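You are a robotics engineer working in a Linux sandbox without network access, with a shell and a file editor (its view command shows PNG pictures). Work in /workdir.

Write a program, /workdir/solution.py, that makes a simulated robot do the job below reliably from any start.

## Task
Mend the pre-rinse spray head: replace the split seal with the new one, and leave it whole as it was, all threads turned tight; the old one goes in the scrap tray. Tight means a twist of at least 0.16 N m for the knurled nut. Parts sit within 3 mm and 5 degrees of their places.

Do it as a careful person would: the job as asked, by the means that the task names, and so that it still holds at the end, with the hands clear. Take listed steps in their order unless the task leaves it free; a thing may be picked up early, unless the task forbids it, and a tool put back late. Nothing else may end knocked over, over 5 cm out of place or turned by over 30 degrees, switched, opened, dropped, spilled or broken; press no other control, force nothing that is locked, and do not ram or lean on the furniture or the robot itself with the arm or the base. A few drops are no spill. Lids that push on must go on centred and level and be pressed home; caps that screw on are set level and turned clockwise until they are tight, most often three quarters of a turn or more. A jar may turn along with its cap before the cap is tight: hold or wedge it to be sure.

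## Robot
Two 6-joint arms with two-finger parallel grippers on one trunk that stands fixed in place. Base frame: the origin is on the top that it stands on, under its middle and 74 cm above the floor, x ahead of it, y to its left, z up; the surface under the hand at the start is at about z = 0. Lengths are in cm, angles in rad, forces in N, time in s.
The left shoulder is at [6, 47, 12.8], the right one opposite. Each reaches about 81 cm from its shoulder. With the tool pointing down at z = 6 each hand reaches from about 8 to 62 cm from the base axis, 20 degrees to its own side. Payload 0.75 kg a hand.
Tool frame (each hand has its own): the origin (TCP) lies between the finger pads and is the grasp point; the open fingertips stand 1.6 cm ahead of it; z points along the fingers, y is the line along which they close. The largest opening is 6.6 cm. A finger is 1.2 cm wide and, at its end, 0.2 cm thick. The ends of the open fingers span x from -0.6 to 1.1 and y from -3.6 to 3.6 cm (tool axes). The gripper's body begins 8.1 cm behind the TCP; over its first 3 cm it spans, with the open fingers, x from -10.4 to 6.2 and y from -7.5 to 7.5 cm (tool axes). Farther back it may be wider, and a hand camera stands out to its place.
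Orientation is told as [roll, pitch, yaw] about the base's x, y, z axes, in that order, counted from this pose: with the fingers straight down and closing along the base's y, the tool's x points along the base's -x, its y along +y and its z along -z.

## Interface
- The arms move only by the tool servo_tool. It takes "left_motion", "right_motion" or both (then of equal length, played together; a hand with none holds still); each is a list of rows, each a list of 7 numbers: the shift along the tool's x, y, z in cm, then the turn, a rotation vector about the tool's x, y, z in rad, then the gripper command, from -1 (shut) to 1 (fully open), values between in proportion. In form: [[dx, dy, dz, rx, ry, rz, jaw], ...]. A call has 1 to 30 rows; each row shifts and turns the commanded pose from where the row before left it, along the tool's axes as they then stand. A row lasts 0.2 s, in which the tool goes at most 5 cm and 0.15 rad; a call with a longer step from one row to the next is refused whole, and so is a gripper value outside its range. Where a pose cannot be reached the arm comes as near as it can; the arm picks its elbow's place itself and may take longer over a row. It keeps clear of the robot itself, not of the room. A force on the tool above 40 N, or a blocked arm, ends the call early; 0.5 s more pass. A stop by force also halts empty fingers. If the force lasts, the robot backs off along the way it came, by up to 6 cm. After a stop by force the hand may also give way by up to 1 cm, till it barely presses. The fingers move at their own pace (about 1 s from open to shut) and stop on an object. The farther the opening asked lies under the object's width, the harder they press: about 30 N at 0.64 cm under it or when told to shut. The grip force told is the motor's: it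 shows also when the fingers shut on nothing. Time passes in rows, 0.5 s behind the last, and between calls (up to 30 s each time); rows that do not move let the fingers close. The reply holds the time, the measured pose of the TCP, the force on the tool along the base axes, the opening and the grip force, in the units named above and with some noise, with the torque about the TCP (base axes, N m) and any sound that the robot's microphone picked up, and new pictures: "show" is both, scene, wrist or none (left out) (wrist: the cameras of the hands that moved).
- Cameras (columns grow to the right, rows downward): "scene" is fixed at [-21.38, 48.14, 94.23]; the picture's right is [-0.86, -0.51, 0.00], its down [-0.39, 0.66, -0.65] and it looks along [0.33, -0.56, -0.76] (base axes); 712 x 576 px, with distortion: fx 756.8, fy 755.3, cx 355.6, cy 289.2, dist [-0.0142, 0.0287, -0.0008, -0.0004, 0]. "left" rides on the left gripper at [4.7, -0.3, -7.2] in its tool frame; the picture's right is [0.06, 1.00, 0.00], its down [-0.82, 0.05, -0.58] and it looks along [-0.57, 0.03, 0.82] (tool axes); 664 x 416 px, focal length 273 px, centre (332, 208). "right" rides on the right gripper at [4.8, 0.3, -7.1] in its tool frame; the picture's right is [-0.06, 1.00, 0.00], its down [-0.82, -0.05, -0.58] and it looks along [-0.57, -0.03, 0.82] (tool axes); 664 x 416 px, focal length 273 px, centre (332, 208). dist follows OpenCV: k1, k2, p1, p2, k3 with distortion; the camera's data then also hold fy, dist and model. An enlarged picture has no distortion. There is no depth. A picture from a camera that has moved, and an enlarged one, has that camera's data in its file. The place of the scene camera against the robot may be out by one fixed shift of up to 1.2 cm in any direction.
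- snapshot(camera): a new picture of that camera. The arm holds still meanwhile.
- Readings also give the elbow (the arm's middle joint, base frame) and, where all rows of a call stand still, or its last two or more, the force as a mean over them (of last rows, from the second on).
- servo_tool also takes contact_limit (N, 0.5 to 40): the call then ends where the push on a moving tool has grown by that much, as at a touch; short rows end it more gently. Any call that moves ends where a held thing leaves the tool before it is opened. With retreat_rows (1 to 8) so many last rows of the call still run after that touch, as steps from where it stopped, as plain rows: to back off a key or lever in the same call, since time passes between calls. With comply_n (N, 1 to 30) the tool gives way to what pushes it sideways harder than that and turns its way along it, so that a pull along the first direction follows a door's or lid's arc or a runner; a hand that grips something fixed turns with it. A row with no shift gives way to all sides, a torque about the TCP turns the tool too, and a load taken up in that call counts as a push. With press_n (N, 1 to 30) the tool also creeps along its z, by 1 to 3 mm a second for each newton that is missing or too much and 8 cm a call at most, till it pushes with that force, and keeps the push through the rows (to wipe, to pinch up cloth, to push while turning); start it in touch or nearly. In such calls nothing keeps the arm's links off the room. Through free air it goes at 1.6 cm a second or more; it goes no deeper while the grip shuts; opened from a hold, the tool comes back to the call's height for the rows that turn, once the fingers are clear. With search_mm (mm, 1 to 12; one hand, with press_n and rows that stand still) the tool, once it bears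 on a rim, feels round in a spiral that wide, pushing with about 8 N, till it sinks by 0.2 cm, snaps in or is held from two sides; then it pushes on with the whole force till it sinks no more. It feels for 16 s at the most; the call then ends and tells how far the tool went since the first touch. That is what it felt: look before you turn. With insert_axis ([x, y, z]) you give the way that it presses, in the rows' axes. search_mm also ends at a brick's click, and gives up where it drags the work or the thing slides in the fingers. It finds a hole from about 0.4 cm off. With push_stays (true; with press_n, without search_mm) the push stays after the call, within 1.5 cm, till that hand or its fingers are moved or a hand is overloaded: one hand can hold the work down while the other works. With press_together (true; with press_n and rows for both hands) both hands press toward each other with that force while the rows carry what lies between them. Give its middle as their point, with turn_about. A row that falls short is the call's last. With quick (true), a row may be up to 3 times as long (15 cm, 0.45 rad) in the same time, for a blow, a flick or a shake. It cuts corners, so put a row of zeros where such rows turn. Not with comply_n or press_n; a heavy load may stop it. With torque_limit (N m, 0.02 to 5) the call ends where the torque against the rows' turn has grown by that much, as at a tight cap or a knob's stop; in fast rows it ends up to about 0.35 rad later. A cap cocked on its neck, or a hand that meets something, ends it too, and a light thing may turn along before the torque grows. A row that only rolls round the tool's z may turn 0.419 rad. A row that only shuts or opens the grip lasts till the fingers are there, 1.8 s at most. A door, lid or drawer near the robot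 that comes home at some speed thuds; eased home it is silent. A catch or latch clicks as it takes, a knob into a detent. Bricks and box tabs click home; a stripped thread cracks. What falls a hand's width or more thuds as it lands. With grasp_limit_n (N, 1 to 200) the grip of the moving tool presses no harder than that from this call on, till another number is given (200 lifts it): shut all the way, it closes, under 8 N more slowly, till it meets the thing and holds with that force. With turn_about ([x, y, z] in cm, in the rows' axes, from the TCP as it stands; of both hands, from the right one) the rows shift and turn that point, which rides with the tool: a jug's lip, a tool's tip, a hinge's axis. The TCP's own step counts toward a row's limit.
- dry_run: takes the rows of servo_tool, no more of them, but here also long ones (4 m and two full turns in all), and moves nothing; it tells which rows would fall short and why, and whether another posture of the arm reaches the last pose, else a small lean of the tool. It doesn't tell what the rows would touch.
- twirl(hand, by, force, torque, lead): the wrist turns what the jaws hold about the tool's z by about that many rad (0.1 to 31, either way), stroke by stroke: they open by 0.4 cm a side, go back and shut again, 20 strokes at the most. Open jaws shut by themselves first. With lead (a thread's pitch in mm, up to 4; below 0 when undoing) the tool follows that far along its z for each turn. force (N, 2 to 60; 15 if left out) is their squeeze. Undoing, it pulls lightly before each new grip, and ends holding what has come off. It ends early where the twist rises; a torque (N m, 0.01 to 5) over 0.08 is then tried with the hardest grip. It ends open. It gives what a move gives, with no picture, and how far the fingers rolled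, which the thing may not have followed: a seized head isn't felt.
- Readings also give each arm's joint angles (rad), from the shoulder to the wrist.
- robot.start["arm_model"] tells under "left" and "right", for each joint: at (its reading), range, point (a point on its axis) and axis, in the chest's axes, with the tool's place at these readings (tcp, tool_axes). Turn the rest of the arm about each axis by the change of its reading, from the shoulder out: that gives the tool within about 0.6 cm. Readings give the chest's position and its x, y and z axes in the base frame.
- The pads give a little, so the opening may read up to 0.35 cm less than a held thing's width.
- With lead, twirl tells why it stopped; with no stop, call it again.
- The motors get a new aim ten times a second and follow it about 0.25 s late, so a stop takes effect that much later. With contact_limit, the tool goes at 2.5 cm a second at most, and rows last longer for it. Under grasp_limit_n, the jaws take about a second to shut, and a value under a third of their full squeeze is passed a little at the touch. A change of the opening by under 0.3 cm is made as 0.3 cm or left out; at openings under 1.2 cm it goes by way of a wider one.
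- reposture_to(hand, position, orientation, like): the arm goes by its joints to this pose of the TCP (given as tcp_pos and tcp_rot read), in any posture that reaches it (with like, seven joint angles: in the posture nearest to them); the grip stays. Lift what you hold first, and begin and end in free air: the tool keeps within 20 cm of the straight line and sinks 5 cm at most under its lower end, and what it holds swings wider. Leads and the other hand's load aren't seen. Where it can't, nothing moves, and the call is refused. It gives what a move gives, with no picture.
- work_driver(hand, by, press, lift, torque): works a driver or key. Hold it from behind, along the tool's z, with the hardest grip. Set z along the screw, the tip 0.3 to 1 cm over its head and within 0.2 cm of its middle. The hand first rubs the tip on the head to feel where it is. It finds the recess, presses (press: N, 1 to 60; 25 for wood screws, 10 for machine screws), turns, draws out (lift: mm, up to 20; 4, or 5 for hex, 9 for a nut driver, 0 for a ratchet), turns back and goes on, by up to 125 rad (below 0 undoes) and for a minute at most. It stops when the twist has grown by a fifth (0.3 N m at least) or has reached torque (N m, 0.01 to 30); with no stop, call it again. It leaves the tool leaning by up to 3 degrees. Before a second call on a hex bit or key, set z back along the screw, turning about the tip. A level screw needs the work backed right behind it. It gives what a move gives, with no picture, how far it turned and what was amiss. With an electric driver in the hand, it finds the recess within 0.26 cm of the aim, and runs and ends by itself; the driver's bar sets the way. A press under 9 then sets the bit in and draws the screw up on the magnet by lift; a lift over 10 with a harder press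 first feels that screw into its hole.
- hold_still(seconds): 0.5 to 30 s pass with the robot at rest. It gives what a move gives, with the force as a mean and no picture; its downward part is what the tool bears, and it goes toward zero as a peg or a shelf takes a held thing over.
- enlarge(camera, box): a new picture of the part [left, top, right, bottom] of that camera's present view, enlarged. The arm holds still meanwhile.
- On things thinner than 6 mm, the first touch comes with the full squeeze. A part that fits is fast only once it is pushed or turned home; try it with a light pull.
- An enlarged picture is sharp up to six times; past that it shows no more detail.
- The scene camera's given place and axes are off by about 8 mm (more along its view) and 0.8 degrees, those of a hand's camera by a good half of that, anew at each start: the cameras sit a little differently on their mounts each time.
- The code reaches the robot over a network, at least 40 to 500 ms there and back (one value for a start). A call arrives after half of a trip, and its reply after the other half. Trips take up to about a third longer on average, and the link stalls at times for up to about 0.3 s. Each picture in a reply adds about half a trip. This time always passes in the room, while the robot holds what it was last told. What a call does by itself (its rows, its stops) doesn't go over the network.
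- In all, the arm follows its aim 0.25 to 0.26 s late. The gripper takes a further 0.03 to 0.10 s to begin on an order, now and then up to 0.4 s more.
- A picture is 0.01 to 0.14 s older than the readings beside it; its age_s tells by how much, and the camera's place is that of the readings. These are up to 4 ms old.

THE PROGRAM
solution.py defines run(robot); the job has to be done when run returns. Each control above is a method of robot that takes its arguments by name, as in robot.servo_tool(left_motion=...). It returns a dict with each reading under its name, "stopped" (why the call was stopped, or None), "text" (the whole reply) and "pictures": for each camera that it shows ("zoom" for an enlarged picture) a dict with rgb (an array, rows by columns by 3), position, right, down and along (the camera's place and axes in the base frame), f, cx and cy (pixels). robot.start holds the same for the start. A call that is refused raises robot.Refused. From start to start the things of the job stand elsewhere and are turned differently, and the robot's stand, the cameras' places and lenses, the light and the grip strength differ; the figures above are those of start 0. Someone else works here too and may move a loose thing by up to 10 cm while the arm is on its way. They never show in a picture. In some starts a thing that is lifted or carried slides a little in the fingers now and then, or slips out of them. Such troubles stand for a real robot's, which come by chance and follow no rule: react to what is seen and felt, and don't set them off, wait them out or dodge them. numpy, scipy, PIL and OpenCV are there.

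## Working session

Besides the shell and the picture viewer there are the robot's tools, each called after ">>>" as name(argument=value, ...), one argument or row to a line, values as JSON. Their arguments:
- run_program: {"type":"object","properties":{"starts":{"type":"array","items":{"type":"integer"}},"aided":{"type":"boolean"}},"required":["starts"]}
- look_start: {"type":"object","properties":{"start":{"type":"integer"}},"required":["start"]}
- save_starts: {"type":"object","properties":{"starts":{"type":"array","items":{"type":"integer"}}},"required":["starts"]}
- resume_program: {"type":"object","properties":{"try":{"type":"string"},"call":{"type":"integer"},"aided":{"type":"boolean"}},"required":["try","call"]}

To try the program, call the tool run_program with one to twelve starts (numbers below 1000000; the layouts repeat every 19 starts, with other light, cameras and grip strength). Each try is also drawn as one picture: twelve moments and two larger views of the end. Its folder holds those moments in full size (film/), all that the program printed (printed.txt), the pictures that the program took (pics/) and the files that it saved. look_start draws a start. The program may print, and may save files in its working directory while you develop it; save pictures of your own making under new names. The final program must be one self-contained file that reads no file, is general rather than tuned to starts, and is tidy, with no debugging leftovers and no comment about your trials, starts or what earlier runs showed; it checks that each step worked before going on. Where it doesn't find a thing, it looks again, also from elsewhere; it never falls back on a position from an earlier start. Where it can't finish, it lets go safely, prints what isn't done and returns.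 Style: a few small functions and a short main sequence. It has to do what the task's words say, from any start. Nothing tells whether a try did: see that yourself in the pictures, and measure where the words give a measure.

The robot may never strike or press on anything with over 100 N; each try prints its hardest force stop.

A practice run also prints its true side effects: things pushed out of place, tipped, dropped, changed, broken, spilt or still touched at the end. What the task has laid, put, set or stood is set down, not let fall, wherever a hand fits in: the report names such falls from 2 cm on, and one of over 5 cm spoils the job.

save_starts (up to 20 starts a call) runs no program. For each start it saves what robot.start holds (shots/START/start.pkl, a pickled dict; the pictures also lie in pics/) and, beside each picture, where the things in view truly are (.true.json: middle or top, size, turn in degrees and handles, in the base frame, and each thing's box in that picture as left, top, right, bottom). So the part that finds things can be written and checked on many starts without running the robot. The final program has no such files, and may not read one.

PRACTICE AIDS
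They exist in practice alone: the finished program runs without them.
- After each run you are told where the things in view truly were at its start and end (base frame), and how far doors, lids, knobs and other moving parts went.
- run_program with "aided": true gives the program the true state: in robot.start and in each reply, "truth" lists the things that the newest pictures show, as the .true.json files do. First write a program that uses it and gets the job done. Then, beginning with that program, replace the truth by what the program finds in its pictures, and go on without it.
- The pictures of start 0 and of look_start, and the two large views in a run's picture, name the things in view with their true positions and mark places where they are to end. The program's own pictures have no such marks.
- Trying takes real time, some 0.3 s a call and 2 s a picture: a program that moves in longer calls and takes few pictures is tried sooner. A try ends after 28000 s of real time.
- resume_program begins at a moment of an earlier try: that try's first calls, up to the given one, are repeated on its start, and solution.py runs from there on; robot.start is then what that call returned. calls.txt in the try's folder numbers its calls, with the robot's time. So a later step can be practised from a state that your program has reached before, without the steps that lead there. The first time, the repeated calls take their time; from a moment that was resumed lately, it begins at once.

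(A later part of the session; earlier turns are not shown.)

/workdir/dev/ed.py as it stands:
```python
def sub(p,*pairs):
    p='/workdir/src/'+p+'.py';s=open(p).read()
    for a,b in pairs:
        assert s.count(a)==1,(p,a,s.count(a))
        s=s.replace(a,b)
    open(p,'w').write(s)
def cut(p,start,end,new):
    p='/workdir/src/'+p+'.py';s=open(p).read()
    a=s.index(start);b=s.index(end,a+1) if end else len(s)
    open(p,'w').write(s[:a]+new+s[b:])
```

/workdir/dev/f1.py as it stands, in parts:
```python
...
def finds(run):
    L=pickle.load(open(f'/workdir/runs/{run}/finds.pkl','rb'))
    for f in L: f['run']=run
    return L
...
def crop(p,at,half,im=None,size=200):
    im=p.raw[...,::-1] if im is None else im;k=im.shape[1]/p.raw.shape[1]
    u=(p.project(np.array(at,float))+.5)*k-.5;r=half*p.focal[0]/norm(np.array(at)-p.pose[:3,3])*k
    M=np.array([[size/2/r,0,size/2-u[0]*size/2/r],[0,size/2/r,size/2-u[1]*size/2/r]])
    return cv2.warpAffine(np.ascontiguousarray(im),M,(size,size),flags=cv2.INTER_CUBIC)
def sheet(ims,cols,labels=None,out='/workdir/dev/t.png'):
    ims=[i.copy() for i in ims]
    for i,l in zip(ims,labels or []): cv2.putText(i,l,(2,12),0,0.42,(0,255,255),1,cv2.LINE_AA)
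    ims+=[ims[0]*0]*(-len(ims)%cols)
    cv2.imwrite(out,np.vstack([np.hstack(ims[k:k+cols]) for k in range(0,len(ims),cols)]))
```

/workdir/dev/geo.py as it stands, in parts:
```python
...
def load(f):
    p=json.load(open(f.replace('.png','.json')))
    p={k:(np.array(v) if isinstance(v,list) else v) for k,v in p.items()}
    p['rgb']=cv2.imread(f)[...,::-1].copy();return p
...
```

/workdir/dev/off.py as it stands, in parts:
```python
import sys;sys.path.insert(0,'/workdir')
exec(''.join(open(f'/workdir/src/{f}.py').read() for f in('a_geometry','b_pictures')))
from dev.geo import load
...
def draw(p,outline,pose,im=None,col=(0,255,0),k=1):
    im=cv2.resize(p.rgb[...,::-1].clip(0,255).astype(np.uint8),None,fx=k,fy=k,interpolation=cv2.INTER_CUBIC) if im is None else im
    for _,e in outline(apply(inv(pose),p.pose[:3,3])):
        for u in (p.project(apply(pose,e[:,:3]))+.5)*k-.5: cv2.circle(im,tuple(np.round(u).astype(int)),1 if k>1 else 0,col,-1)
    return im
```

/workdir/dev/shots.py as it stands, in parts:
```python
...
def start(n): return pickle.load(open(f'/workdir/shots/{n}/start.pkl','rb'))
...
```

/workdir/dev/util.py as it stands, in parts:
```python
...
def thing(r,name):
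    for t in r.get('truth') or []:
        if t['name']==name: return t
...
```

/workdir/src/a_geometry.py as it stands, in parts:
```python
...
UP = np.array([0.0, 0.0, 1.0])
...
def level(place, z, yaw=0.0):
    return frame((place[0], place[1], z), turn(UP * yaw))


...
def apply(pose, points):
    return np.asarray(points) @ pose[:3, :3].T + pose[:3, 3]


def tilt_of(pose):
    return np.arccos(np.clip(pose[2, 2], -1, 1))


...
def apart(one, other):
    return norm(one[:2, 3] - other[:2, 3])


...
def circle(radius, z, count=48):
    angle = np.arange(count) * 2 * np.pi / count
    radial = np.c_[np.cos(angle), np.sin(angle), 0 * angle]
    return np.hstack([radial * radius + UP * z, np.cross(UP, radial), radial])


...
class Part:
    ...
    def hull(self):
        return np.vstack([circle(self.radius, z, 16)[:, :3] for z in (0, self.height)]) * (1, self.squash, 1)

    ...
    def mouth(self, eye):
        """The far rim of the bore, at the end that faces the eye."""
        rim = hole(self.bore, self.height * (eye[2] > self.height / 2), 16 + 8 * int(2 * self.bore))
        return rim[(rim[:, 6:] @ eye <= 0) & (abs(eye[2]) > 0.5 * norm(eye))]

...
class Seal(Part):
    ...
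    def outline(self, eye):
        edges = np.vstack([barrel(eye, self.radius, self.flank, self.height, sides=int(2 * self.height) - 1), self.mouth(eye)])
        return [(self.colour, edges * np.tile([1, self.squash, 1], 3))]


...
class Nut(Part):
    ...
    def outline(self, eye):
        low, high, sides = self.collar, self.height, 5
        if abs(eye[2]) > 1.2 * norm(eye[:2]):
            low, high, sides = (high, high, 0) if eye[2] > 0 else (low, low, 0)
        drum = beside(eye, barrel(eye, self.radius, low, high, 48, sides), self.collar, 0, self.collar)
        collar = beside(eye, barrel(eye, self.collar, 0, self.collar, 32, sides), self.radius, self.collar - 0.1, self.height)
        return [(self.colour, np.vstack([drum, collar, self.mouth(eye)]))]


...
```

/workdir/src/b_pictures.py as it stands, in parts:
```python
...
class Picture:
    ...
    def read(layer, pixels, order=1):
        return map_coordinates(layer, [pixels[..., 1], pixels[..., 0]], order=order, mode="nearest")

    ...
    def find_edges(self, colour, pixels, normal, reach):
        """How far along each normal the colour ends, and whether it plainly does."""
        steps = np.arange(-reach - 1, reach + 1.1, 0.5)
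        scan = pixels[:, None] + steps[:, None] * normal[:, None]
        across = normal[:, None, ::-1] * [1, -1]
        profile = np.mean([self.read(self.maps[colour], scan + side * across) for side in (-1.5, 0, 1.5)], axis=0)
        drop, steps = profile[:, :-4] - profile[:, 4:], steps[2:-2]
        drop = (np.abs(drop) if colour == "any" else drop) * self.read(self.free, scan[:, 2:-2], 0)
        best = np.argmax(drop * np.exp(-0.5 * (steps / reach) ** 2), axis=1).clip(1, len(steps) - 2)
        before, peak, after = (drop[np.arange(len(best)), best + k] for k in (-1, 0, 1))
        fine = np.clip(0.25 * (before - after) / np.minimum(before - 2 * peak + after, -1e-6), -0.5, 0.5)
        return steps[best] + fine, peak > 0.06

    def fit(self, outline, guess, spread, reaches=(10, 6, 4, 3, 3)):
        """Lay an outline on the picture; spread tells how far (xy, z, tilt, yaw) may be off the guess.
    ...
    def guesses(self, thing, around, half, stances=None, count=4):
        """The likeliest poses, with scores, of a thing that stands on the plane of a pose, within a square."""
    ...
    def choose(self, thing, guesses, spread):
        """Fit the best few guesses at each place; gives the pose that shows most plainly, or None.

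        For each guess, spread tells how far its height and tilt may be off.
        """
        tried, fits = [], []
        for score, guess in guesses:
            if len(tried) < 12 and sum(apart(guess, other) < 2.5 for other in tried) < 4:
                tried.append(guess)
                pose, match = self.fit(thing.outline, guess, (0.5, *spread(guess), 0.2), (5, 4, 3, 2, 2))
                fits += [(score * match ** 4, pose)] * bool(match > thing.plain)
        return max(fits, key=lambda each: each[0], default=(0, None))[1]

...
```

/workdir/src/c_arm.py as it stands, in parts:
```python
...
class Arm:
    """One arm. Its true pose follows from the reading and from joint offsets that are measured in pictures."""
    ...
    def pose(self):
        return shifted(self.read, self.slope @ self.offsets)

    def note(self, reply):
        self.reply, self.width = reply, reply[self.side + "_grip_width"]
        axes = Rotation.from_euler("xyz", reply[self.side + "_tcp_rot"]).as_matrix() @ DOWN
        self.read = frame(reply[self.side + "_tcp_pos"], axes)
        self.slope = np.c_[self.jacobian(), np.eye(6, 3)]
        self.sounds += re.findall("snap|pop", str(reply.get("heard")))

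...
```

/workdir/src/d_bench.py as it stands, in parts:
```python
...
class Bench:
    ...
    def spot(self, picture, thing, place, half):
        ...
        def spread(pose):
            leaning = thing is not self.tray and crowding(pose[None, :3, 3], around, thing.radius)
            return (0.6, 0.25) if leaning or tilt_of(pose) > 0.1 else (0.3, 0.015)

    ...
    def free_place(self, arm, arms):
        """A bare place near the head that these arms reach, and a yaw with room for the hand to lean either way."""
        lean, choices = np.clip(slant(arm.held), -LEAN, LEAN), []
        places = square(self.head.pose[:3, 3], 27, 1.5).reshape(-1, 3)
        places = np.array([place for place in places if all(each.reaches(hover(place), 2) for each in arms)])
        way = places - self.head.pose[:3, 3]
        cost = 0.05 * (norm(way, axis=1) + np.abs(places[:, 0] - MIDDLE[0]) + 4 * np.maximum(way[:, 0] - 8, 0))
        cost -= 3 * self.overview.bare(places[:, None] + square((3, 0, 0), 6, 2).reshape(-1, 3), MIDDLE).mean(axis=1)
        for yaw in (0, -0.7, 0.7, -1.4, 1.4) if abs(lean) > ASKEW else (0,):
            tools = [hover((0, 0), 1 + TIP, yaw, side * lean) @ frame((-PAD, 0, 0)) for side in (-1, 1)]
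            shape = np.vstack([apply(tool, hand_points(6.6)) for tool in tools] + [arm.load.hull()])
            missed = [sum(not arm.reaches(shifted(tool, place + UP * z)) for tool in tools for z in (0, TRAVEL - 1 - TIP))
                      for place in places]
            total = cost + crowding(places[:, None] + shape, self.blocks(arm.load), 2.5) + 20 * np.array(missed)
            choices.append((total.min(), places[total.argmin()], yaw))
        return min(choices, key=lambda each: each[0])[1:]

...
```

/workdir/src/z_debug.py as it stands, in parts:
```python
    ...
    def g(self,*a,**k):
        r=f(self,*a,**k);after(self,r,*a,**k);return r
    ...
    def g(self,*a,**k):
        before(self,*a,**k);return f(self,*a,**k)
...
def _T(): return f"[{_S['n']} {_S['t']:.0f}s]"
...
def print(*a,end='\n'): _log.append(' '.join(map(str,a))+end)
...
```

```bash
cd /workdir && cat dev/pr dev/tr; dev/pr 14 170 | head -90
```

```text
#!/bin/bash
d=$(ls -d /workdir/runs/*_start$1 | tail -1); echo $d; f=$(find $d -name log.txt | head -1); cut -c1-${2:-200} ${f:-$d/printed.txt}
#!/bin/bash
# dev/tr START [before] [after] [max]: context of the trouble lines
dev/pr $1 ${5:-190} | grep -v "   reg 0.9\|   reg 1.0" | grep -B${2:-5} -A${3:-2} -m${4:-3} "Again\|Stopped"
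/workdir/runs/038_start14
 calib left 1.0 [ 4.17 -0.24 -7.32]
 calib right 1.0 [ 3.97  0.37 -6.3 ]
   reg 0.99 err [-1.27 -2.62 -0.05 -2.47 -0.67  0.36] z 19.5
   reg 0.96 err [-1.29 -2.59 -0.06 -2.56 -0.59  0.55] z 15.8
   reg 0.95 err [-2.3  -1.62  0.25 -1.14  1.74 -2.13] z 20.3
   reg 0.92 err [-2.21 -1.61  0.26 -1.25  1.96 -1.7 ] z 15.6
survey [17 28s] [20.6  0.3] 0.2 tray [17.69 28.94] seal [ 10.72 -11.01]
   reg 0.9 err [-2.24 -1.61  0.27 -1.18  1.86 -1.77] z 15.7
   reg 0.92 err [-2.23 -1.62  0.27 -1.21  1.87 -1.58] z 13.9
(0.04) (-0.01) (0.04) (-0.01) (0.08) (0.14) (0.19) (0.21) (0.23) (0.25) (0.35) (0.36) (0.49) (0.47) (0.52) (0.56)   find left knurled nut [145 216s]
   reg 0.94 err [-2.21 -1.6   0.26 -1.12  2.03 -1.67] z 15.9
   reg 0.92 err [-2.26 -1.64  0.23 -1.1   1.81 -1.56] z 14.3
   fitted knurled nut True 0.96 [-0.06 -0.04  0.64 -0.2   0.67 -0.  ]
  pick left knurled nut [151 222s]
   reg 0.95 err [-2.23 -1.6   0.24 -1.17  1.82 -1.57] z 13.8
   creep False [-0.01  0.05 -0.19] F [0.6, 1.2, 2.0]
   shut 2.39 29.4
   creep False [-0.01  0.01  0.04] F [2.0, -3.6, -6.1]
  lay_down left knurled nut [165 236s]
   place [22.1 13.8  0. ] 0
   held knurled nut 0.96 [ 0.12 -0.04  2.16] [0.96 2.18] w 2.39 bel [21.94 14.03 14.87]  true [23.2, 15.8, 15.1] tilt 3
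   creep False [ 0.02 -0.07 -0.16] F [-4.3, 9.0, 0.7]
  find left knurled nut [179 253s]
   sight knurled nut True 1.0 [22.2  13.76 -0.23] tilt 175.8 -0.0 z 16.4  true [23.3, 15.5, 1.1] tilt 0
  find left bumper ring [182 257s]
   reg 0.92 err [-2.25 -1.58  0.23 -1.24  1.89 -1.74] z 16.0
   reg 0.91 err [-2.21 -1.61  0.25 -1.15  1.92 -1.61] z 14.2
   fitted bumper ring True 0.97 [-0.04 -0.01 -0.03  0.03 -0.68 -0.03]
  pick left bumper ring [188 265s]
   reg 0.96 err [-2.22 -1.61  0.24 -1.14  1.88 -1.38] z 11.6
   creep False [-0.03 -0.06 -0.06] F [-3.8, 11.3, 0.2]
   shut 5.71 29.0
   SOUND [202 279s] ['pop']
   creep False [-0.01 -0.01  0.02] F [5.1, -15.5, 1.3]
  lay_down left bumper ring [210 287s]
   place [22.1 13.8  0. ] 0
   held bumper ring 1.0 [ 0.29 -0.08  3.09] [1.54 2.47] w 5.71 bel [21.76 13.96 14.67]  true [23.1, 15.7, 14.7] tilt 3
   creep False [-0.01 -0.05 -0.09] F [-7.1, 9.5, 8.7]
  find left bumper ring [226 306s]
   sight bumper ring True 0.62 [24.47 26.35 -0.27] tilt 84.7 155.0 z 15.8  true [23.4, 15.5, 1.7] tilt 0
  find left spray face [228 309s]
   reg 0.91 err [-2.24 -1.56  0.24 -1.31  1.84 -1.79] z 16.1
   reg 0.92 err [-2.22 -1.58  0.24 -1.33  1.92 -1.68] z 13.8
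   fitted spray face True 0.97 [-0.06  0.02  0.03 -0.14 -0.38 30.17]
  pick left spray face [235 317s]
   reg 0.93 err [-2.2  -1.61  0.24 -1.21  1.93 -1.33] z 11.1
   creep False [-0.02  0.12 -0.04] F [-1.9, 5.9, 1.0]
   shut 4.6 28.6
   creep False [ 0.01  0.06 -0.03] F [1.5, -4.3, -6.0]
  lay_down left spray face [252 334s]
   place [28.1 12.3  0. ] 0
   held spray face 0.98 [ 0.26 -0.02  1.9 ] [1.47 1.86] w 4.6 bel [27.85 12.43 14.61]  true [29.2, 14.4, 14.6] tilt 2
   creep True [-0.03  0.04 -0.09] F [0.3, -2.1, 4.2]
  find left spray face [271 355s]
   sight spray face True 0.71 [27.9  12.58  0.11] tilt 0.2 5.0 z 16.3  true [29.3, 14.6, 0.5] tilt 0
  find left split seal [274 359s]
   reg 0.9 err [-2.26 -1.56  0.23 -1.31  1.89 -1.75] z 16.0
   reg 0.92 err [-2.24 -1.54  0.25 -1.45  1.86 -1.71] z 14.2
   fitted split seal True 0.92 [0. 0. 0. 0. 0. 0.]
  pick left split seal [280 366s]
   reg 0.93 err [-2.18 -1.61  0.25 -1.22  1.9  -1.36] z 10.2
   creep False [ 0.05  0.02 -0.14] F [-3.9, 11.6, -1.5]
Again, since the fingers shut to 4.3 cm, not on the split seal.
  find left split seal [289 381s]
   reg 0.91 err [-2.25 -1.57  0.22 -1.31  1.88 -1.8 ] z 16.4
   reg 0.92 err [-2.25 -1.59  0.26 -1.21  1.88 -1.54] z 14.0
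   fitted split seal True 0.92 [0. 0. 0. 0. 0. 0.]
  pick left split seal [294 386s]
   reg 0.9 err [-2.22 -1.59  0.25 -1.29  1.85 -1.34] z 9.9
   creep False [-0.03  0.05 -0.22] F [-2.3, 4.6, 2.0]
   shut 3.49 29.4
   creep False [-0.07 -0.08  0.13] F [6.2, -17.0, 2.3]
  put_in_tray left split seal [314 406s]
   held split seal 0.96 [0.23 0.01 2.3 ] [ 1.23 -0.2 ] w 1.76 bel [17.32 29.32 14.35]  true [17.9, 30.8, 14.4] tilt 0
   sight scrap tray True 1.0 [19.16 29.6   0.07] tilt 0.1 64.0 z 16.2  true [19.7, 31.0, 1.3] tilt 0
   held split seal 0.96 [0.22 0.01 2.33] [ 1.65 -0.17] w 1.76 bel [18.77 29.65 13.72]  true [19.3, 31.1, 13.8] tilt 1
   sight scrap tray True 1.0 [19.19 29.54  0.09] tilt 0.2 64.0 z 15.6  true [19.7, 31.0, 1.3] tilt 0
   held split seal 0.98 [0.22 0.01 2.35] [ 1.28 -0.18] w 1.76 bel [19.02 29.62  7.94]  true [19.5, 31.1, 8.1] tilt 0
   sight scrap tray True 1.0 [19.21 29.5   0.06] tilt 0.4 65.0 z 9.8  true [19.7, 31.0, 1.3] tilt 0
   creep False [ 0.04 -0.1  -0.2 ] F [-6.6, 7.4, 3.0]
  find left split seal [333 430s]
   grasp [-0.52  0.  ]
   sight split seal True 0.97 [19.16 29.45 -0.04] tilt 0.1 0.0 z 16.3  true [19.7, 31.0, 0.9] tilt 0
   sight scrap tray True 1.0 [19.21 29.45  0.05] tilt 0.2 65.0 z 16.3  true [19.8, 31.0, 1.3] tilt 0
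  find right new seal [341 442s]
   sight new seal True 1.0 [ 10.86 -10.96  -0.33] tilt 0.0 0.0 z 15.9  true [12.6, -9.2, 0.5] tilt 0
  pick right new seal [345 449s]
   sight new seal True 1.0 [ 10.76 -10.95  -0.19] tilt 0.5 -0.0 z 5.6  true [12.6, -9.2, 0.5] tilt 0
   sight new seal True 1.0 [ 10.75 -10.97  -0.13] tilt 0.4 -0.0 z 2.9  true [12.6, -9.2, 0.5] tilt 0
```

```bash
cd /workdir && cat > dev/f5.py <<'EOF'
from dev.f1 import *
ims=[];lab=[]
for run in ('036_start26','038_start14','038_start17','038_start23','038_start0'):
    k=0
    for f in finds(run):
        if f['name']=='knurled nut' and f['truth'] and f['truth'][0]['centre'][2]<3 and f['result'] is not None and k<8:
            p=pic(f);c=apply(f['result'],UP*1.05);k+=1
            ims.append(crop(p,c,2.4,size=190));lab.append(f"{run[-2:]} n{f['n']} t{f['truth'][0].get('tilt')} e{np.degrees(tilt_of(f['result'])):.0f} d{norm(c-p.pose[:3,3]):.0f}")
sheet(ims,7,lab)
EOF
python3 -m dev.f5
```

```text
(no output)
```

View /workdir/dev/t.png

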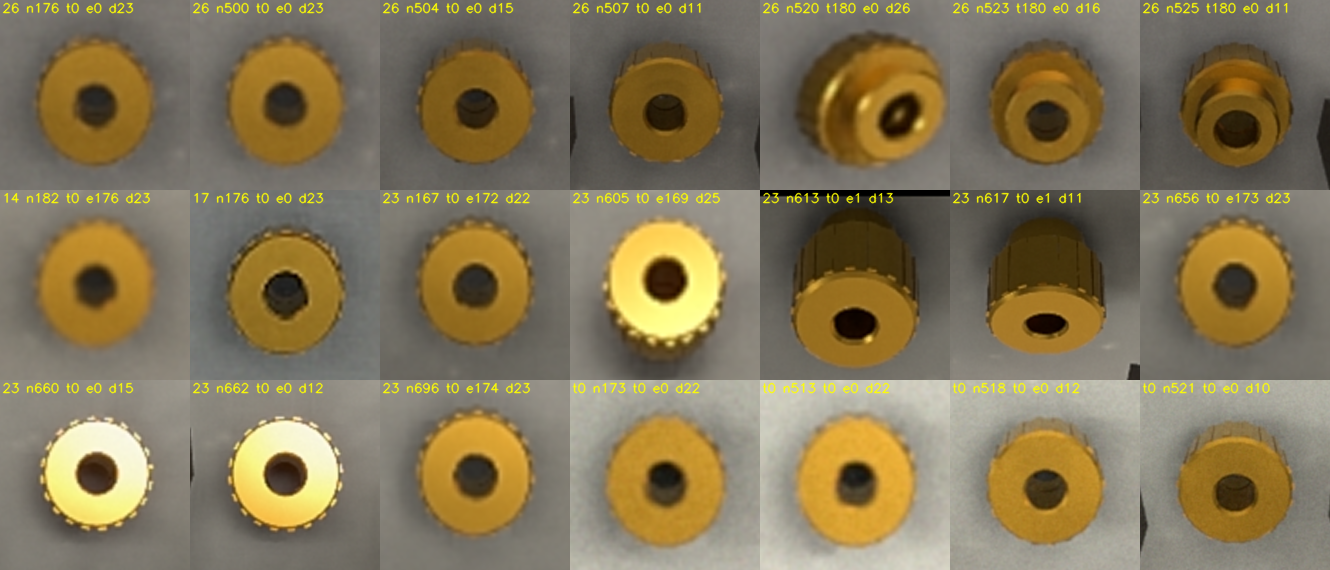

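```bash
cd /workdir && python3 - <<'EOF'
import sys;sys.path.insert(0,'/workdir/dev')
from ed import *
sub('d_bench',
("+ [arm.load.hull()])","+ [arm.load.hull(), UP])"),
("return (0.6, 0.25) if leaning or tilt_of(pose) > 0.1 else (0.3, 0.015)","return 0.6 if leaning else 0.3, 0.25 if leaning or abs(pose[2, 2]) < 0.9 else 0.015"),
)
sub('a_geometry',
('''        return [(self.colour, np.vstack([drum, collar, self.mouth(eye)]))]
''','''        upturned = [("any", circle(self.collar, 0))] * bool(-eye[2] > norm(eye[:2]))
        return [(self.colour, np.vstack([drum, collar, self.mouth(eye)]))] + upturned
'''))
sub('b_pictures',
('''                fits += [(score * match ** 4, pose)] * bool(match > thing.plain)
''','''                size = sum(len(edges) for _, edges in thing.outline(apply(inv(pose), self.pose[:3, 3])))
                fits += [(score * size * match ** 4, pose)] * bool(match > thing.plain)
'''),
('''        drop = (np.abs(drop) if colour == "any" else drop) * self.read(self.free, scan[:, 2:-2], 0)
''','''        drop = np.abs(drop) if colour == "any" else drop * (colour == "dark" or profile[:, :-4] > 0)
        drop *= self.read(self.free, scan[:, 2:-2], 0)
'''))
EOF
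cat > dev/f6.py <<'EOF'
from dev.f1 import *
import sys
def cands(p,thing,around,half,spread):
    out=[];tried=[]
    for score,guess in p.guesses(thing,around,half,thing.rests):
        if len(tried)<12 and sum(apart(guess,o)<2.5 for o in tried)<4:
            tried.append(guess);pose,m=p.fit(thing.outline,guess,(0.5,*spread(guess),0.2),(5,4,3,2,2))
            size=sum(len(e) for _,e in thing.outline(apply(inv(pose),p.pose[:3,3])))
            out.append((score*size*m**4,score,m,np.degrees(tilt_of(pose)),pose))
    return sorted(out,key=lambda e:-e[0])
if __name__=='__main__':
  for run in sys.argv[1:]:
    for f in finds(run):
        if f['name']=='knurled nut' and f['truth'] and f['truth'][0]['centre'][2]<3 and f['result'] is not None:
            p=pic(f);c=apply(f['result'],UP*1.05)
            o=cands(p,nut,level(c,0),2,lambda g:(0.3,0.25 if abs(g[2,2])<0.9 else 0.015))
            print(run[-2:],f['n'],'true',f['truth'][0].get('tilt'),f'd{norm(c-p.pose[:3,3]):.0f}',' | '.join(f'{a:.1f} s{s:.2f} m{m:.2f} t{t:.0f}' for a,s,m,t,_ in o[:4]))
EOF
python3 -m dev.f6 036_start26 038_start14 038_start17 038_start23 038_start0
```

```text
26 176 true 0 d23 44.4 s0.79 m1.00 t0 | 9.1 s0.79 m0.58 t180 | 2.0 s0.51 m0.49 t89 | 1.9 s0.51 m0.48 t85
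26 500 true 0 d23 44.9 s0.80 m1.00 t0 | 5.6 s0.80 m0.51 t180 | 2.1 s0.55 m0.49 t89 | 2.1 s0.53 m0.49 t90
26 504 true 0 d15 39.5 s0.81 m1.00 t0 | 9.5 s0.68 m0.61 t180 | 2.2 s0.60 m0.48 t87 | 1.9 s0.61 m0.46 t92
26 507 true 0 d11 34.9 s0.79 m0.98 t0 | 5.9 s0.64 m0.60 t104 | 5.4 s0.60 m0.61 t99 | 4.6 s0.60 m0.57 t106
26 520 true 180 d26 63.9 s0.76 m0.94 t180 | 9.2 s0.44 m0.75 t84 | 8.1 s0.53 m0.73 t1 | 4.2 s0.44 m0.61 t88
26 523 true 180 d16 71.1 s0.79 m0.96 t180 | 17.3 s0.72 m0.84 t0 | 3.1 s0.46 m0.56 t87 | 2.5 s0.44 m0.53 t78
26 525 true 180 d11 11.6 s0.72 m0.77 t1 | 5.2 s0.59 m0.59 t108 | 3.7 s0.60 m0.57 t69 | 3.0 s0.60 m0.55 t60
14 182 true 0 d23 44.9 s0.80 m1.00 t0 | 7.1 s0.81 m0.54 t180 | 2.1 s0.54 m0.49 t90 | 2.1 s0.53 m0.49 t91
17 176 true 0 d23 45.5 s0.81 m1.00 t0 | 7.5 s0.80 m0.55 t179 | 1.9 s0.55 m0.47 t89 | 1.5 s0.57 m0.44 t89
23 167 true 0 d22 45.0 s0.80 m1.00 t0 | 7.6 s0.81 m0.55 t180 | 1.7 s0.52 m0.46 t87 | 1.2 s0.51 m0.42 t87
23 605 true 0 d25 29.7 s0.85 m0.93 t0 | 14.9 s0.81 m0.64 t180 | 3.8 s0.56 m0.56 t87 | 3.7 s0.57 m0.55 t95
23 613 true 0 d13 33.2 s0.61 m0.94 t1 | 3.7 s0.40 m0.63 t91 | 2.9 s0.47 m0.54 t94 | 2.0 s0.45 m0.50 t70
23 617 true 0 d11 27.5 s0.63 m0.89 t1 | 2.2 s0.51 m0.49 t80 | 1.9 s0.49 m0.48 t88 | 1.8 s0.48 m0.48 t88
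23 656 true 0 d23 45.6 s0.81 m1.00 t0 | 5.3 s0.82 m0.50 t180 | 3.7 s0.54 m0.56 t90 | 1.9 s0.52 m0.48 t92
23 660 true 0 d15 41.9 s0.75 m1.00 t0 | 4.9 s0.64 m0.52 t180 | 3.9 s0.41 m0.61 t111 | 2.7 s0.41 m0.56 t112
23 662 true 0 d12 44.5 s0.79 m1.00 t0 | 5.9 s0.73 m0.53 t180 | 2.8 s0.51 m0.53 t80 | 2.3 s0.38 m0.54 t115
23 696 true 0 d23 46.4 s0.83 m1.00 t0 | 5.9 s0.83 m0.51 t180 | 3.0 s0.54 m0.53 t92 | 2.8 s0.54 m0.52 t90
23 700 true 0 d15 44.6 s0.80 m1.00 t0 | 5.1 s0.73 m0.51 t180 | 3.1 s0.45 m0.57 t110 | 1.0 s0.45 m0.43 t105
23 702 true 0 d12 45.1 s0.81 m1.00 t0 | 6.3 s0.77 m0.53 t179 | 2.9 s0.29 m0.62 t113 | 2.8 s0.47 m0.54 t93
23 733 true 0 d23 45.8 s0.82 m1.00 t0 | 5.3 s0.82 m0.50 t180 | 2.7 s0.55 m0.51 t91 | 2.2 s0.55 m0.49 t89
23 737 true 0 d15 44.4 s0.79 m1.00 t0 | 5.5 s0.72 m0.52 t180 | 2.2 s0.39 m0.53 t83 | 1.9 s0.42 m0.51 t121
23 739 true 0 d12 41.5 s0.80 m0.98 t0 | 5.6 s0.74 m0.52 t180 | 1.7 s0.29 m0.54 t75 | 1.4 s0.51 m0.44 t101
23 771 true 0 d23 44.6 s0.80 m1.00 t0 | 5.7 s0.81 m0.51 t180 | 2.6 s0.53 m0.51 t90 | 1.6 s0.52 m0.46 t89
23 775 true 0 d15 44.3 s0.79 m1.00 t0 | 5.7 s0.75 m0.52 t180 | 3.6 s0.50 m0.57 t114 | 1.2 s0.29 m0.50 t76
23 777 true 0 d12 39.2 s0.81 m0.96 t0 | 6.4 s0.79 m0.53 t179 | 1.9 s0.32 m0.54 t112 | 1.4 s0.46 m0.46 t108
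23 806 true 90 d28 30.0 s0.53 m0.96 t84 | 13.7 s0.56 m0.83 t0 | 7.2 s0.47 m0.62 t180 | 4.8 s0.47 m0.62 t89
23 811 true 90 d13 14.3 s0.61 m0.80 t88 | 9.9 s0.42 m0.80 t88 | 2.5 s0.37 m0.56 t88 | 2.1 s0.29 m0.62 t60
23 814 true 90 d9 12.4 s0.55 m0.82 t88 | 10.6 s0.47 m0.82 t88 | 2.4 s0.34 m0.57 t83 | 0.8 s0.51 m0.39 t179
23 853 true 90 d28 36.9 s0.54 m1.00 t86 | 13.8 s0.57 m0.82 t0 | 7.6 s0.47 m0.63 t180 | 5.8 s0.49 m0.65 t88
23 858 true 90 d13 18.1 s0.60 m0.86 t88 | 13.5 s0.41 m0.88 t88 | 2.9 s0.52 m0.53 t179 | 2.9 s0.29 m0.67 t62
23 861 true 90 d11 11.5 s0.55 m0.80 t88 | 4.9 s0.43 m0.58 t111 | 4.2 s0.59 m0.58 t180 | 1.9 s0.31 m0.54 t84
23 902 true 0 d23 44.9 s0.80 m1.00 t0 | 7.6 s0.81 m0.55 t179 | 1.9 s0.51 m0.48 t91 | 1.3 s0.51 m0.44 t88
23 905 true 0 d14 39.1 s0.78 m1.00 t0 | 9.9 s0.73 m0.60 t180 | 1.2 s0.53 m0.43 t89 | 1.0 s0.52 m0.41 t82
23 909 true 0 d11 33.9 s0.77 m0.98 t0 | 4.7 s0.69 m0.50 t179 | 3.2 s0.54 m0.55 t86 | 2.8 s0.54 m0.53 t82
t0 173 true 0 d22 46.6 s0.83 m1.00 t0 | 6.8 s0.83 m0.53 t180 | 2.2 s0.55 m0.49 t91 | 2.1 s0.55 m0.49 t91
t0 513 true 0 d22 47.3 s0.84 m1.00 t0 | 8.6 s0.85 m0.56 t180 | 3.0 s0.55 m0.53 t90 | 2.8 s0.55 m0.52 t93
t0 518 true 0 d12 42.0 s0.84 m1.00 t0 | 10.2 s0.77 m0.59 t179 | 2.5 s0.63 m0.49 t81 | 2.3 s0.60 m0.48 t71
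t0 521 true 0 d10 36.3 s0.82 m0.98 t0 | 2.0 s0.70 m0.41 t180 | 1.8 s0.59 m0.45 t77 | 1.8 s0.61 m0.45 t74
```

```bash
cd /workdir && python3 - <<'EOF'
import sys;sys.path.insert(0,'/workdir/dev')
from ed import *
sub('b_pictures',
('''            if len(tried) < 12 and sum(apart(guess, other) < 2.5 for other in tried) < 4:
''','''            if len(tried) < 14 and sum(apart(guess, other) < 2.5 and abs(guess[2, 2] - other[2, 2]) < 0.5 for other in tried) < 3:
'''),
('"""Fit the best few guesses at each place; gives','"""Fit the best few guesses of each kind and place; gives'))
EOF
cat > dev/inj.py <<'EOF'

# ---- practice only: drop the load now and then, to exercise the recovery
_servo=Arm.servo;_inj={}
def _servo2(a,rows,**o):
    if not _inj: _inj.update(rng=np.random.default_rng(int(1000*np.abs(a.robot.start['left_joint angles']).sum()+1e4*np.abs(a.robot.start['left_force']).sum()+100*np.abs(a.robot.start['right_force']).sum())),n=0)
    rows=np.array(rows,float);g=_inj['rng']
    if a.load and not o and _inj['n']<DROPS and len(rows)>=2 and np.abs(rows[:,:3]).sum()>1.5 and g.random()<RATE.get(a.load.name,0.01)*len(rows):
        k=g.integers(0,len(rows));_inj['n']+=1
        rows=np.vstack([rows[:k],[[*rows[k,:6],min((a.width+1.2+1.5*a.load.soft)/3.3-1,1)]]*min(2,len(rows)-k),[[0,0,0,0,0,0,min((a.width+1.2+1.5*a.load.soft)/3.3-1,1)]]*2,[[0,0,0,0,0,0,-1]]*2])
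        print('   INJECT',a.load.name,_T(),a.pose[:3,3])
        a.note(a.robot.servo_tool(**{a.side+'_motion':rows.tolist()}));a.aim=a.read
        rows=[[0,0,0,0,0,0,-1]]*3
    return _servo(a,rows,**o)
Arm.servo=_servo2
DROPS=3;RATE={'knurled nut':0.03,'bumper ring':0.02,'spray face':0.02,'split seal':0.02,'new seal':0.03}
EOF
dev/mk dev/inj.py
```

```text
1238 solution.py
```

>>> run_program(
  starts=[14,17,29,30,31,32],
  aided=true,
)

```text
start 14: the program ran to its end; ended at 1114 s after 852 calls; force stops 0; side effects: none; picture: runs/039_start14/film.png
truly, at the start (base frame, cm): new seal middle [12.6, -9.2, 0.5], turned 152.0 degrees; spray face middle [22.5, 2.0, 8.4], turned -90.0 degrees; bumper ring middle [22.5, 2.0, 7.7], turned -90.0 degrees; knurled nut middle [22.5, 2.0, 9.9], turned -90.0 degrees; spray scrap top [19.7, 31.0, 0.4], turned -116.0 degrees; scrap tray middle [19.7, 31.0, 1.3], turned -116.0 degrees; leaflet middle [56.7, 3.6, 13.3], turned -87.0 degrees; tap spares box middle [61.5, -44.0, 5.0], turned -95.0 degrees
truly, at the end (base frame, cm): spray face middle [22.5, 2.1, 8.4], turned -106.0 degrees; bumper ring middle [22.5, 2.0, 7.7], turned -92.0 degrees; knurled nut middle [22.5, 2.0, 9.9], turned -9.0 degrees; split seal middle [19.7, 31.1, 0.9], turned -101.0 degrees; spray scrap top [19.7, 31.0, 0.4], turned -116.0 degrees; scrap tray middle [19.7, 31.0, 1.3], turned -116.0 degrees; tap spares box middle [61.5, -44.0, 5.0], turned -95.0 degrees
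Again, since the knurled nut slipped out of the fingers.
Again, since the new seal slipped out of the fingers.
The spray head is mended.

start 17: the program ran to its end; ended at 836 s after 731 calls; force stops 0; side effects: none; picture: runs/039_start17/film.png
truly, at the start (base frame, cm): new seal middle [7.6, -13.5, 0.5], turned 163.0 degrees; spray face middle [12.5, 7.0, 8.4], turned -90.0 degrees; bumper ring middle [12.5, 7.0, 7.7], turned -90.0 degrees; knurled nut middle [12.5, 7.0, 9.9], turned -90.0 degrees; spray scrap top [11.9, 25.7, 0.4], turned -106.0 degrees; scrap tray middle [11.9, 25.7, 1.3], turned -106.0 degrees; tap spares box middle [51.5, -39.0, 5.0], turned -95.0 degrees; leaflet middle [44.4, 13.4, 13.3], turned -104.0 degrees
truly, at the end (base frame, cm): spray face middle [12.5, 7.0, 8.4], turned -113.0 degrees; bumper ring middle [12.5, 7.0, 7.7], turned -88.0 degrees; knurled nut middle [12.5, 7.0, 9.9], turned 112.0 degrees; split seal middle [11.9, 26.1, 0.9], turned -76.0 degrees; spray scrap top [12.0, 25.9, 0.4], turned -105.0 degrees; tap spares box middle [51.5, -39.0, 5.0], turned -95.0 degrees; scrap tray middle [12.0, 25.9, 1.3], turned -105.0 degrees; leaflet middle [44.4, 13.4, 13.3], turned -104.0 degrees
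Again, since the spray face slipped out of the fingers.
Again, since the new seal slipped out of the fingers.
Again, since the bumper ring slipped out of the fingers.
The spray head is mended.

start 29: the program ran to its end; ended at 1172 s after 922 calls; force stops 0; side effects: none; picture: runs/039_start29/film.png
truly, at the start (base frame, cm): new seal middle [15.8, -15.7, 0.5], turned -110.0 degrees; spray face middle [22.5, -13.0, 8.4], turned -90.0 degrees; bumper ring middle [22.5, -13.0, 7.7], turned -90.0 degrees; knurled nut middle [22.5, -13.0, 9.9], turned -90.0 degrees; spray scrap top [16.1, 6.0, 0.4], turned -91.0 degrees; tap spares box middle [61.5, -59.0, 5.0], turned -95.0 degrees; leaflet middle [48.2, -1.4, 13.3], turned -72.0 degrees
truly, at the end (base frame, cm): spray face middle [22.5, -13.1, 8.4], turned -95.0 degrees; bumper ring middle [22.5, -13.0, 7.7], turned -89.0 degrees; knurled nut middle [22.5, -13.0, 9.9], turned -47.0 degrees; split seal middle [16.0, 6.2, 0.9], turned -77.0 degrees; spray scrap top [16.0, 6.0, 0.4], turned -91.0 degrees; tap spares box middle [61.5, -59.0, 5.0], turned -95.0 degrees
Again, since the knurled nut slipped out of the fingers.
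Again, since the knurled nut is no longer under the hand.
The spray head is mended.

start 30: the program ran to its end; ended at 956 s after 824 calls; force stops 0; side effects: none; picture: runs/039_start30/film.png
truly, at the start (base frame, cm): new seal middle [23.6, -19.6, 0.5], turned -61.0 degrees; spray face middle [12.5, -3.0, 8.4], turned -90.0 degrees; bumper ring middle [12.5, -3.0, 7.7], turned -90.0 degrees; knurled nut middle [12.5, -3.0, 9.9], turned -90.0 degrees; spray scrap top [7.9, 26.0, 0.4], turned -105.0 degrees; leaflet middle [51.1, -8.9, 13.3], turned -92.0 degrees; scrap tray middle [7.9, 26.0, 1.3], turned -105.0 degrees
truly, at the end (base frame, cm): spray face middle [12.5, -3.1, 8.4], turned 177.0 degrees; bumper ring middle [12.5, -3.0, 7.7], turned -90.0 degrees; knurled nut middle [12.5, -3.0, 9.9], turned 151.0 degrees; split seal middle [8.0, 26.0, 0.9], turned -66.0 degrees; spray scrap top [7.9, 26.0, 0.4], turned -105.0 degrees; tap spares box middle [51.5, -49.0, 5.0], turned -95.0 degrees; scrap tray middle [7.9, 26.0, 1.3], turned -105.0 degrees
Again, since the knurled nut slipped out of the fingers.
Again, since the split seal slipped out of the fingers.
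Again, since the spray face is no longer under the hand.
Again, since the spray face wasn't where it was last seen.
Again, since the knurled nut is no longer under the hand.
The spray head is mended.

start 31: the program ran to its end; ended at 1329 s after 827 calls; force stops 0; side effects: none; picture: runs/039_start31/film.png
truly, at the start (base frame, cm): new seal middle [20.1, -10.7, 0.5], turned -40.0 degrees; spray face middle [27.5, -13.0, 8.4], turned -90.0 degrees; bumper ring middle [27.5, -13.0, 7.7], turned -90.0 degrees; knurled nut middle [27.5, -13.0, 9.9], turned -90.0 degrees; spray scrap top [24.1, 15.1, 0.4], turned -77.0 degrees; scrap tray middle [24.1, 15.1, 1.3], turned -77.0 degrees; leaflet middle [60.9, -7.3, 13.3], turned -96.0 degrees
truly, at the end (base frame, cm): spray face middle [27.5, -13.0, 8.4], turned -96.0 degrees; bumper ring middle [27.5, -13.0, 7.7], turned -91.0 degrees; knurled nut middle [27.5, -13.0, 9.9], turned -46.0 degrees; split seal middle [23.9, 15.4, 0.9], turned -32.0 degrees; spray scrap top [24.0, 15.3, 0.4], turned -77.0 degrees; scrap tray middle [24.0, 15.3, 1.3], turned -77.0 degrees
Again, since the place for the bumper ring isn't free.
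Again, since the bumper ring slipped out of the fingers.
Again, since the split seal slipped out of the fingers.
Again, since the new seal slipped out of the fingers.
The spray head is mended.

start 32: the program ran to its end; ended at 669 s after 493 calls; force stops 0; side effects: spray old seal was dropped, not set down; picture: runs/039_start32/film.png
truly, at the start (base frame, cm): new seal middle [13.5, -11.2, 0.5], turned -158.0 degrees; spray face middle [32.5, -8.0, 8.4], turned -90.0 degrees; bumper ring middle [32.5, -8.0, 7.7], turned -90.0 degrees; knurled nut middle [32.5, -8.0, 9.9], turned -90.0 degrees; spray scrap top [22.9, 5.4, 0.4], turned -120.0 degrees; scrap tray middle [22.9, 5.4, 1.3], turned -120.0 degrees; leaflet middle [59.5, -14.4, 13.3], turned -107.0 degrees
truly, at the end (base frame, cm): new seal middle [13.5, -11.2, 0.5], turned -158.0 degrees; spray face middle [30.5, -21.6, 0.5], turned -90.0 degrees; bumper ring middle [23.1, -15.6, 1.7], turned -93.0 degrees; knurled nut middle [23.1, -21.2, 1.1], turned 151.0 degrees; split seal middle [16.1, -4.5, 0.5], turned -87.0 degrees; spray scrap top [22.9, 5.4, 0.4], turned -120.0 degrees
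Again, since the bumper ring slipped out of the fingers.
Again, since the split seal slipped out of the fingers.
Again, since the split seal wasn't where it was last seen.
Again, since the split seal is no longer under the hand.
Stopped, since the same step went amiss again and again. Not done: scrap the spl
```

```bash
cd /workdir && dev/pr 32 190 | grep -v "   reg " | grep -A40 "INJECT split" | head -60; for s in 29 30 31; do dev/pr $s 190 | grep -v "   reg " | grep -A8 "INJECT" | grep "INJ\|sight\|fitted\|grasp\|Again"; done
```

```text
   INJECT split seal [342 460s] [15.11 -3.26 16.6 ]
   SOUND [343 463s] ['thud']
Again, since the split seal slipped out of the fingers.
  find left split seal [344 464s]
   grasp [-0.52  0.  ]
   sight split seal False 0.31 [18.79  2.96  0.  ] tilt 0.0 -0.0 z 16.4  true [24.2, -9.5, 0.5] tilt 180
Again, since the split seal wasn't where it was last seen.
  find right split seal [356 486s]
   grasp [-0.79 -0.51]
   sight split seal True 0.88 [23.08 -8.34 -0.38] tilt 0.2 0.0 z 16.2  true [24.2, -9.5, 0.5] tilt 180
  pick right split seal [360 493s]
   grasp [-0.79 -0.51]
   sight split seal True 0.81 [22.87 -8.13 -0.1 ] tilt 0.8 0.0 z 5.5  true [24.2, -9.5, 0.5] tilt 180
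   sight split seal True 0.8 [22.8  -8.16 -0.09] tilt 1.3 -0.0 z 2.9  true [24.2, -9.5, 0.5] tilt 180
   creep False [ 0.01 -0.05  0.07] F [-3.5, -13.0, 1.7]
   shut 1.73 33.1
  lay_down right split seal [381 517s]
   place [16.  -3.4  0. ] 0.7
   INJECT split seal [381 517s] [21.42 -7.   16.08]
   SOUND [382 521s] ['thud']
Again, since the split seal slipped out of the fingers.
  find right split seal [383 523s]
   grasp [-0.79  0.  ]
   sight split seal True 0.84 [18.29 -9.74 -0.21] tilt 0.2 0.0 z 15.7  true [19.8, -10.9, 0.5] tilt 0
  pick right split seal [386 528s]
   grasp [-0.79  0.  ]
   sight split seal True 0.91 [18.37 -9.76 -0.18] tilt 0.4 -0.0 z 5.7  true [19.8, -10.9, 0.5] tilt 0
   sight split seal True 0.91 [18.35 -9.76 -0.15] tilt 0.2 -0.0 z 3.0  true [19.8, -10.9, 0.5] tilt 0
   creep False [-0.08 -0.21  0.02] F [-4.0, -10.2, -0.4]
   shut 1.73 33.2
  lay_down right split seal [398 543s]
   place [14.5 -3.4  0. ] 0
   held split seal 0.98 [ 0.49 -0.    1.82] [-1.2  -0.87] w 1.73 bel [14.05 -3.6  15.02]  true [15.7, -4.8, 15.1] tilt 1
   creep False [-0.02  0.01 -0.11] F [-3.1, -13.3, 0.5]
  find left split seal [415 568s]
   sight split seal True 0.91 [14.68 -2.65 -0.17] tilt 0.4 0.0 z 16.1  true [16.1, -4.5, 0.5] tilt 0
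  pick left split seal [420 576s]
   grasp [0.26 0.  ]
   sight split seal False 0.47 [14.68 -2.65 -0.17] tilt 0.4 0.0 z 6.1  true [16.1, -4.5, 0.5] tilt 0
Again, since the split seal is no longer under the hand.
  find left split seal [424 581s]
   grasp [0.26 0.  ]
   sight split seal True 0.89 [14.66 -2.66 -0.19] tilt 0.4 0.0 z 16.2  true [16.1, -4.5, 0.5] tilt 0
  pick left split seal [427 586s]
   grasp [0.26 0.  ]
   sight split seal False 0.45 [14.66 -2.66 -0.19] tilt 0.4 0.0 z 5.7  true [16.1, -4.5, 0.5] tilt 0
Again, since the split seal is no longer under the hand.
  find left split seal [430 589s]
   grasp [0.26 0.  ]
   sight split seal True 0.91 [14.67 -2.65 -0.24] tilt 0.4 0.0 z 16.2  true [16.1, -4.5, 0.5] tilt 0
  pick left split seal [435 595s]
   grasp [0.26 0.  ]
   sight split seal False 0.45 [14.67 -2.65 -0.24] tilt 0.4 0.0 z 5.7  true [16.1, -4.5, 0.5] tilt 0
Again, since the split seal is no longer under the hand.
  find left split seal [438 599s]
   grasp [0.26 0.  ]
   sight split seal True 0.92 [14.71 -2.67 -0.27] tilt 0.5 -0.0 z 15.7  true [16.1, -4.5, 0.5] tilt 0
  pick left split seal [443 605s]
   grasp [0.26 0.  ]
   INJECT knurled nut [141 209s] [ 21.93 -11.35  15.74]
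Again, since the knurled nut slipped out of the fingers.
   fitted knurled nut True 1.0 [-0.2  -2.06  0.46  3.19  3.19  0.66]
   grasp [-1.05  0.  ]
   sight knurled nut True 0.98 [ 21.65 -13.7    9.18] tilt 2.5 -0.0 z 16.8  true [22.5, -15.2, 10.5] tilt 0
   sight knurled nut True 1.0 [ 21.62 -13.72   9.22] tilt 2.1 -0.0 z 13.4  true [22.5, -15.2, 10.5] tilt 0
   INJECT knurled nut [166 238s] [ 21.9  -13.7   13.53]
Again, since the knurled nut slipped out of the fingers.
   fitted knurled nut True 1.0 [-0.13 -1.9   0.48  2.98  3.01  0.67]
   grasp [-1.05  0.  ]
   sight knurled nut True 0.98 [ 21.7  -13.51   9.2 ] tilt 3.3 0.0 z 16.9  true [22.5, -15.0, 10.5] tilt 0
   sight knurled nut True 1.0 [ 21.69 -13.55   9.19] tilt 1.9 -0.0 z 13.8  true [22.5, -15.0, 10.5] tilt 0
   INJECT knurled nut [188 266s] [ 21.93 -13.69  16.01]
Again, since the knurled nut slipped out of the fingers.
   sight knurled nut True 0.88 [ 19.28 -30.8   -0.42] tilt 179.9 0.0 z 16.5  true [19.8, -32.2, 1.1] tilt 180
   fitted bumper ring True 0.97 [-0.03  0.02 -0.02 -0.16 -0.34  0.  ]
   INJECT knurled nut [165 211s] [ 15.44 -16.36  16.06]
Again, since the knurled nut slipped out of the fingers.
   sight knurled nut True 0.92 [ 15.19 -19.59  -0.47] tilt 84.7 -91.0 z 16.0  true [17.4, -19.7, 1.3] tilt 90
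   fitted bumper ring True 0.97 [-0.04  0.01 -0.03 -0.26 -0.48  0.  ]
   INJECT split seal [294 342s] [ 6.74 26.73  9.99]
Again, since the split seal slipped out of the fingers.
   sight split seal True 0.98 [ 6.66 26.69 -0.12] tilt 0.2 0.0 z 16.0  true [8.0, 26.0, 0.9] tilt 0
   sight scrap tray True 1.0 [ 6.48 26.69 -0.18] tilt 0.3 76.0 z 16.0  true [7.9, 26.0, 1.3] tilt 0
   grasp [0.79 0.  ]
   sight new seal True 1.0 [ 21.61 -18.64  -0.43] tilt 0.1 0.0 z 16.0  true [23.6, -19.6, 0.5] tilt 0
   INJECT knurled nut [531 591s] [ 15.11 -21.26   3.26]
Again, since the knurled nut slipped out of the fingers.
   sight knurled nut True 0.95 [ 15.28 -23.06  -0.56] tilt 179.3 0.0 z 16.0  true [17.3, -23.6, 1.1] tilt 180
   grasp [ 0.   -0.68]
   sight knurled nut True 0.97 [ 15.59 -22.57  -0.35] tilt 178.8 -0.0 z 6.8  true [17.3, -23.6, 1.1] tilt 180
   sight knurled nut True 0.97 [ 15.47 -22.64  -0.25] tilt 178.8 1.0 z 3.8  true [17.3, -23.6, 1.1] tilt 180
   INJECT bumper ring [203 346s] [16.9  -1.04 15.56]
Again, since the bumper ring slipped out of the fingers.
   sight bumper ring True 1.0 [17.15 -3.41 -0.11] tilt 0.5 0.0 z 15.9  true [17.0, -1.8, 1.7] tilt 0
   fitted spray face True 1.0 [ 0.    0.02  0.02  0.04 -0.34 30.72]
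   INJECT split seal [329 532s] [10.73 -4.77 16.21]
Again, since the split seal slipped out of the fingers.
   grasp [0.52 0.  ]
   sight split seal True 0.89 [15.83  2.24  0.04] tilt 0.2 -0.0 z 16.0  true [16.0, 4.0, 0.5] tilt 0
   grasp [-1.31  0.  ]
   sight split seal True 0.83 [15.81  2.26 -0.07] tilt 0.5 0.0 z 6.2  true [16.0, 4.0, 0.5] tilt 0
   INJECT new seal [413 674s] [ 18.81 -27.36  15.54]
Again, since the new seal slipped out of the fingers.
   sight new seal True 1.0 [ 18.34 -27.21  -0.43] tilt 0.1 0.0 z 16.2  true [18.7, -25.6, 0.5] tilt 0
   sight new seal True 1.0 [ 18.42 -27.31  -0.24] tilt 0.4 -0.0 z 5.7  true [18.7, -25.6, 0.5] tilt 0
   sight new seal True 1.0 [ 18.42 -27.35  -0.15] tilt 0.3 -0.0 z 2.8  true [18.7, -25.6, 0.5] tilt 0
```

```bash
cd /workdir && cat > dev/f7.py <<'EOF'
from dev.f1 import *
import sys
# f7 RUN NAME N... : crops with the candidate fits
run,name=sys.argv[1:3];ns=list(map(int,sys.argv[3:]));ims=[];lab=[]
for f in finds(run):
    if name in f['name'] and (not ns or any(abs(f['n']-n)<=1 for n in ns)):
        p=pic(f);t=things[f['name']];t.squash=f['squash'];around,half,rests=f['args'];sp=(f['spread'] or [(0.3,0.015)])[0]
        G=p.guesses(t,around,half,t.rests if rests else None)
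        fits=[(s,)+p.fit(t.outline,g,(0.5,*sp,0.2),(5,4,3,2,2)) for s,g in G[:4]]
        print(f['n'],f['name'],'res',f['result'] is not None,sp,[(round(s,2),round(m,2),(q[:3,3]-around[:3,3]).round(1),round(np.degrees(tilt_of(q)))) for s,q,m in fits],f['truth'] and (f['truth'][0]['centre'],f['truth'][0].get('tilt')))
        best=max(fits,key=lambda e:e[2])[1] if f['result'] is None and fits else f['result'] if f['result'] is not None else around
        c=apply(around if half<5 else best,UP*t.height/2);R=getattr(t,'radius',6)*2
        ims+=[crop(p,c,R,size=300),crop(p,c,R,draw(p,t.outline,best,k=3),size=300)];lab+=[f"{f['n']}",'']
sheet(ims[:24],4,lab)
EOF
python3 -m dev.f7 039_start32 split 418 423 429
```

```text
424 split seal res False (0.3, 0.015) [(np.float32(0.27), np.float64(0.47), array([ 0. ,  0.5, -0.5]), 0), (np.float32(0.21), np.float64(0.3), array([ 0.1, -0.6, -0.5]), 0), (np.float32(0.17), np.float64(0.17), array([ 1.9, -1.6, -0.1]), 0), (np.float32(0.13), np.float64(0.1), array([ 1.6,  2.2, -0. ]), 0)] ([16.1, -4.5, 0.5], 0)
430 split seal res False (0.3, 0.015) [(np.float32(0.28), np.float64(0.45), array([ 0.1,  0.6, -0.3]), 0), (np.float32(0.21), np.float64(0.3), array([-0.5, -0.2, -0.1]), 0), (np.float32(0.16), np.float64(0.21), array([ 2. , -1.7, -0.1]), 0), (np.float32(0.15), np.float64(0.12), array([2. , 1.3, 0. ]), 0)] ([16.1, -4.5, 0.5], 0)
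```

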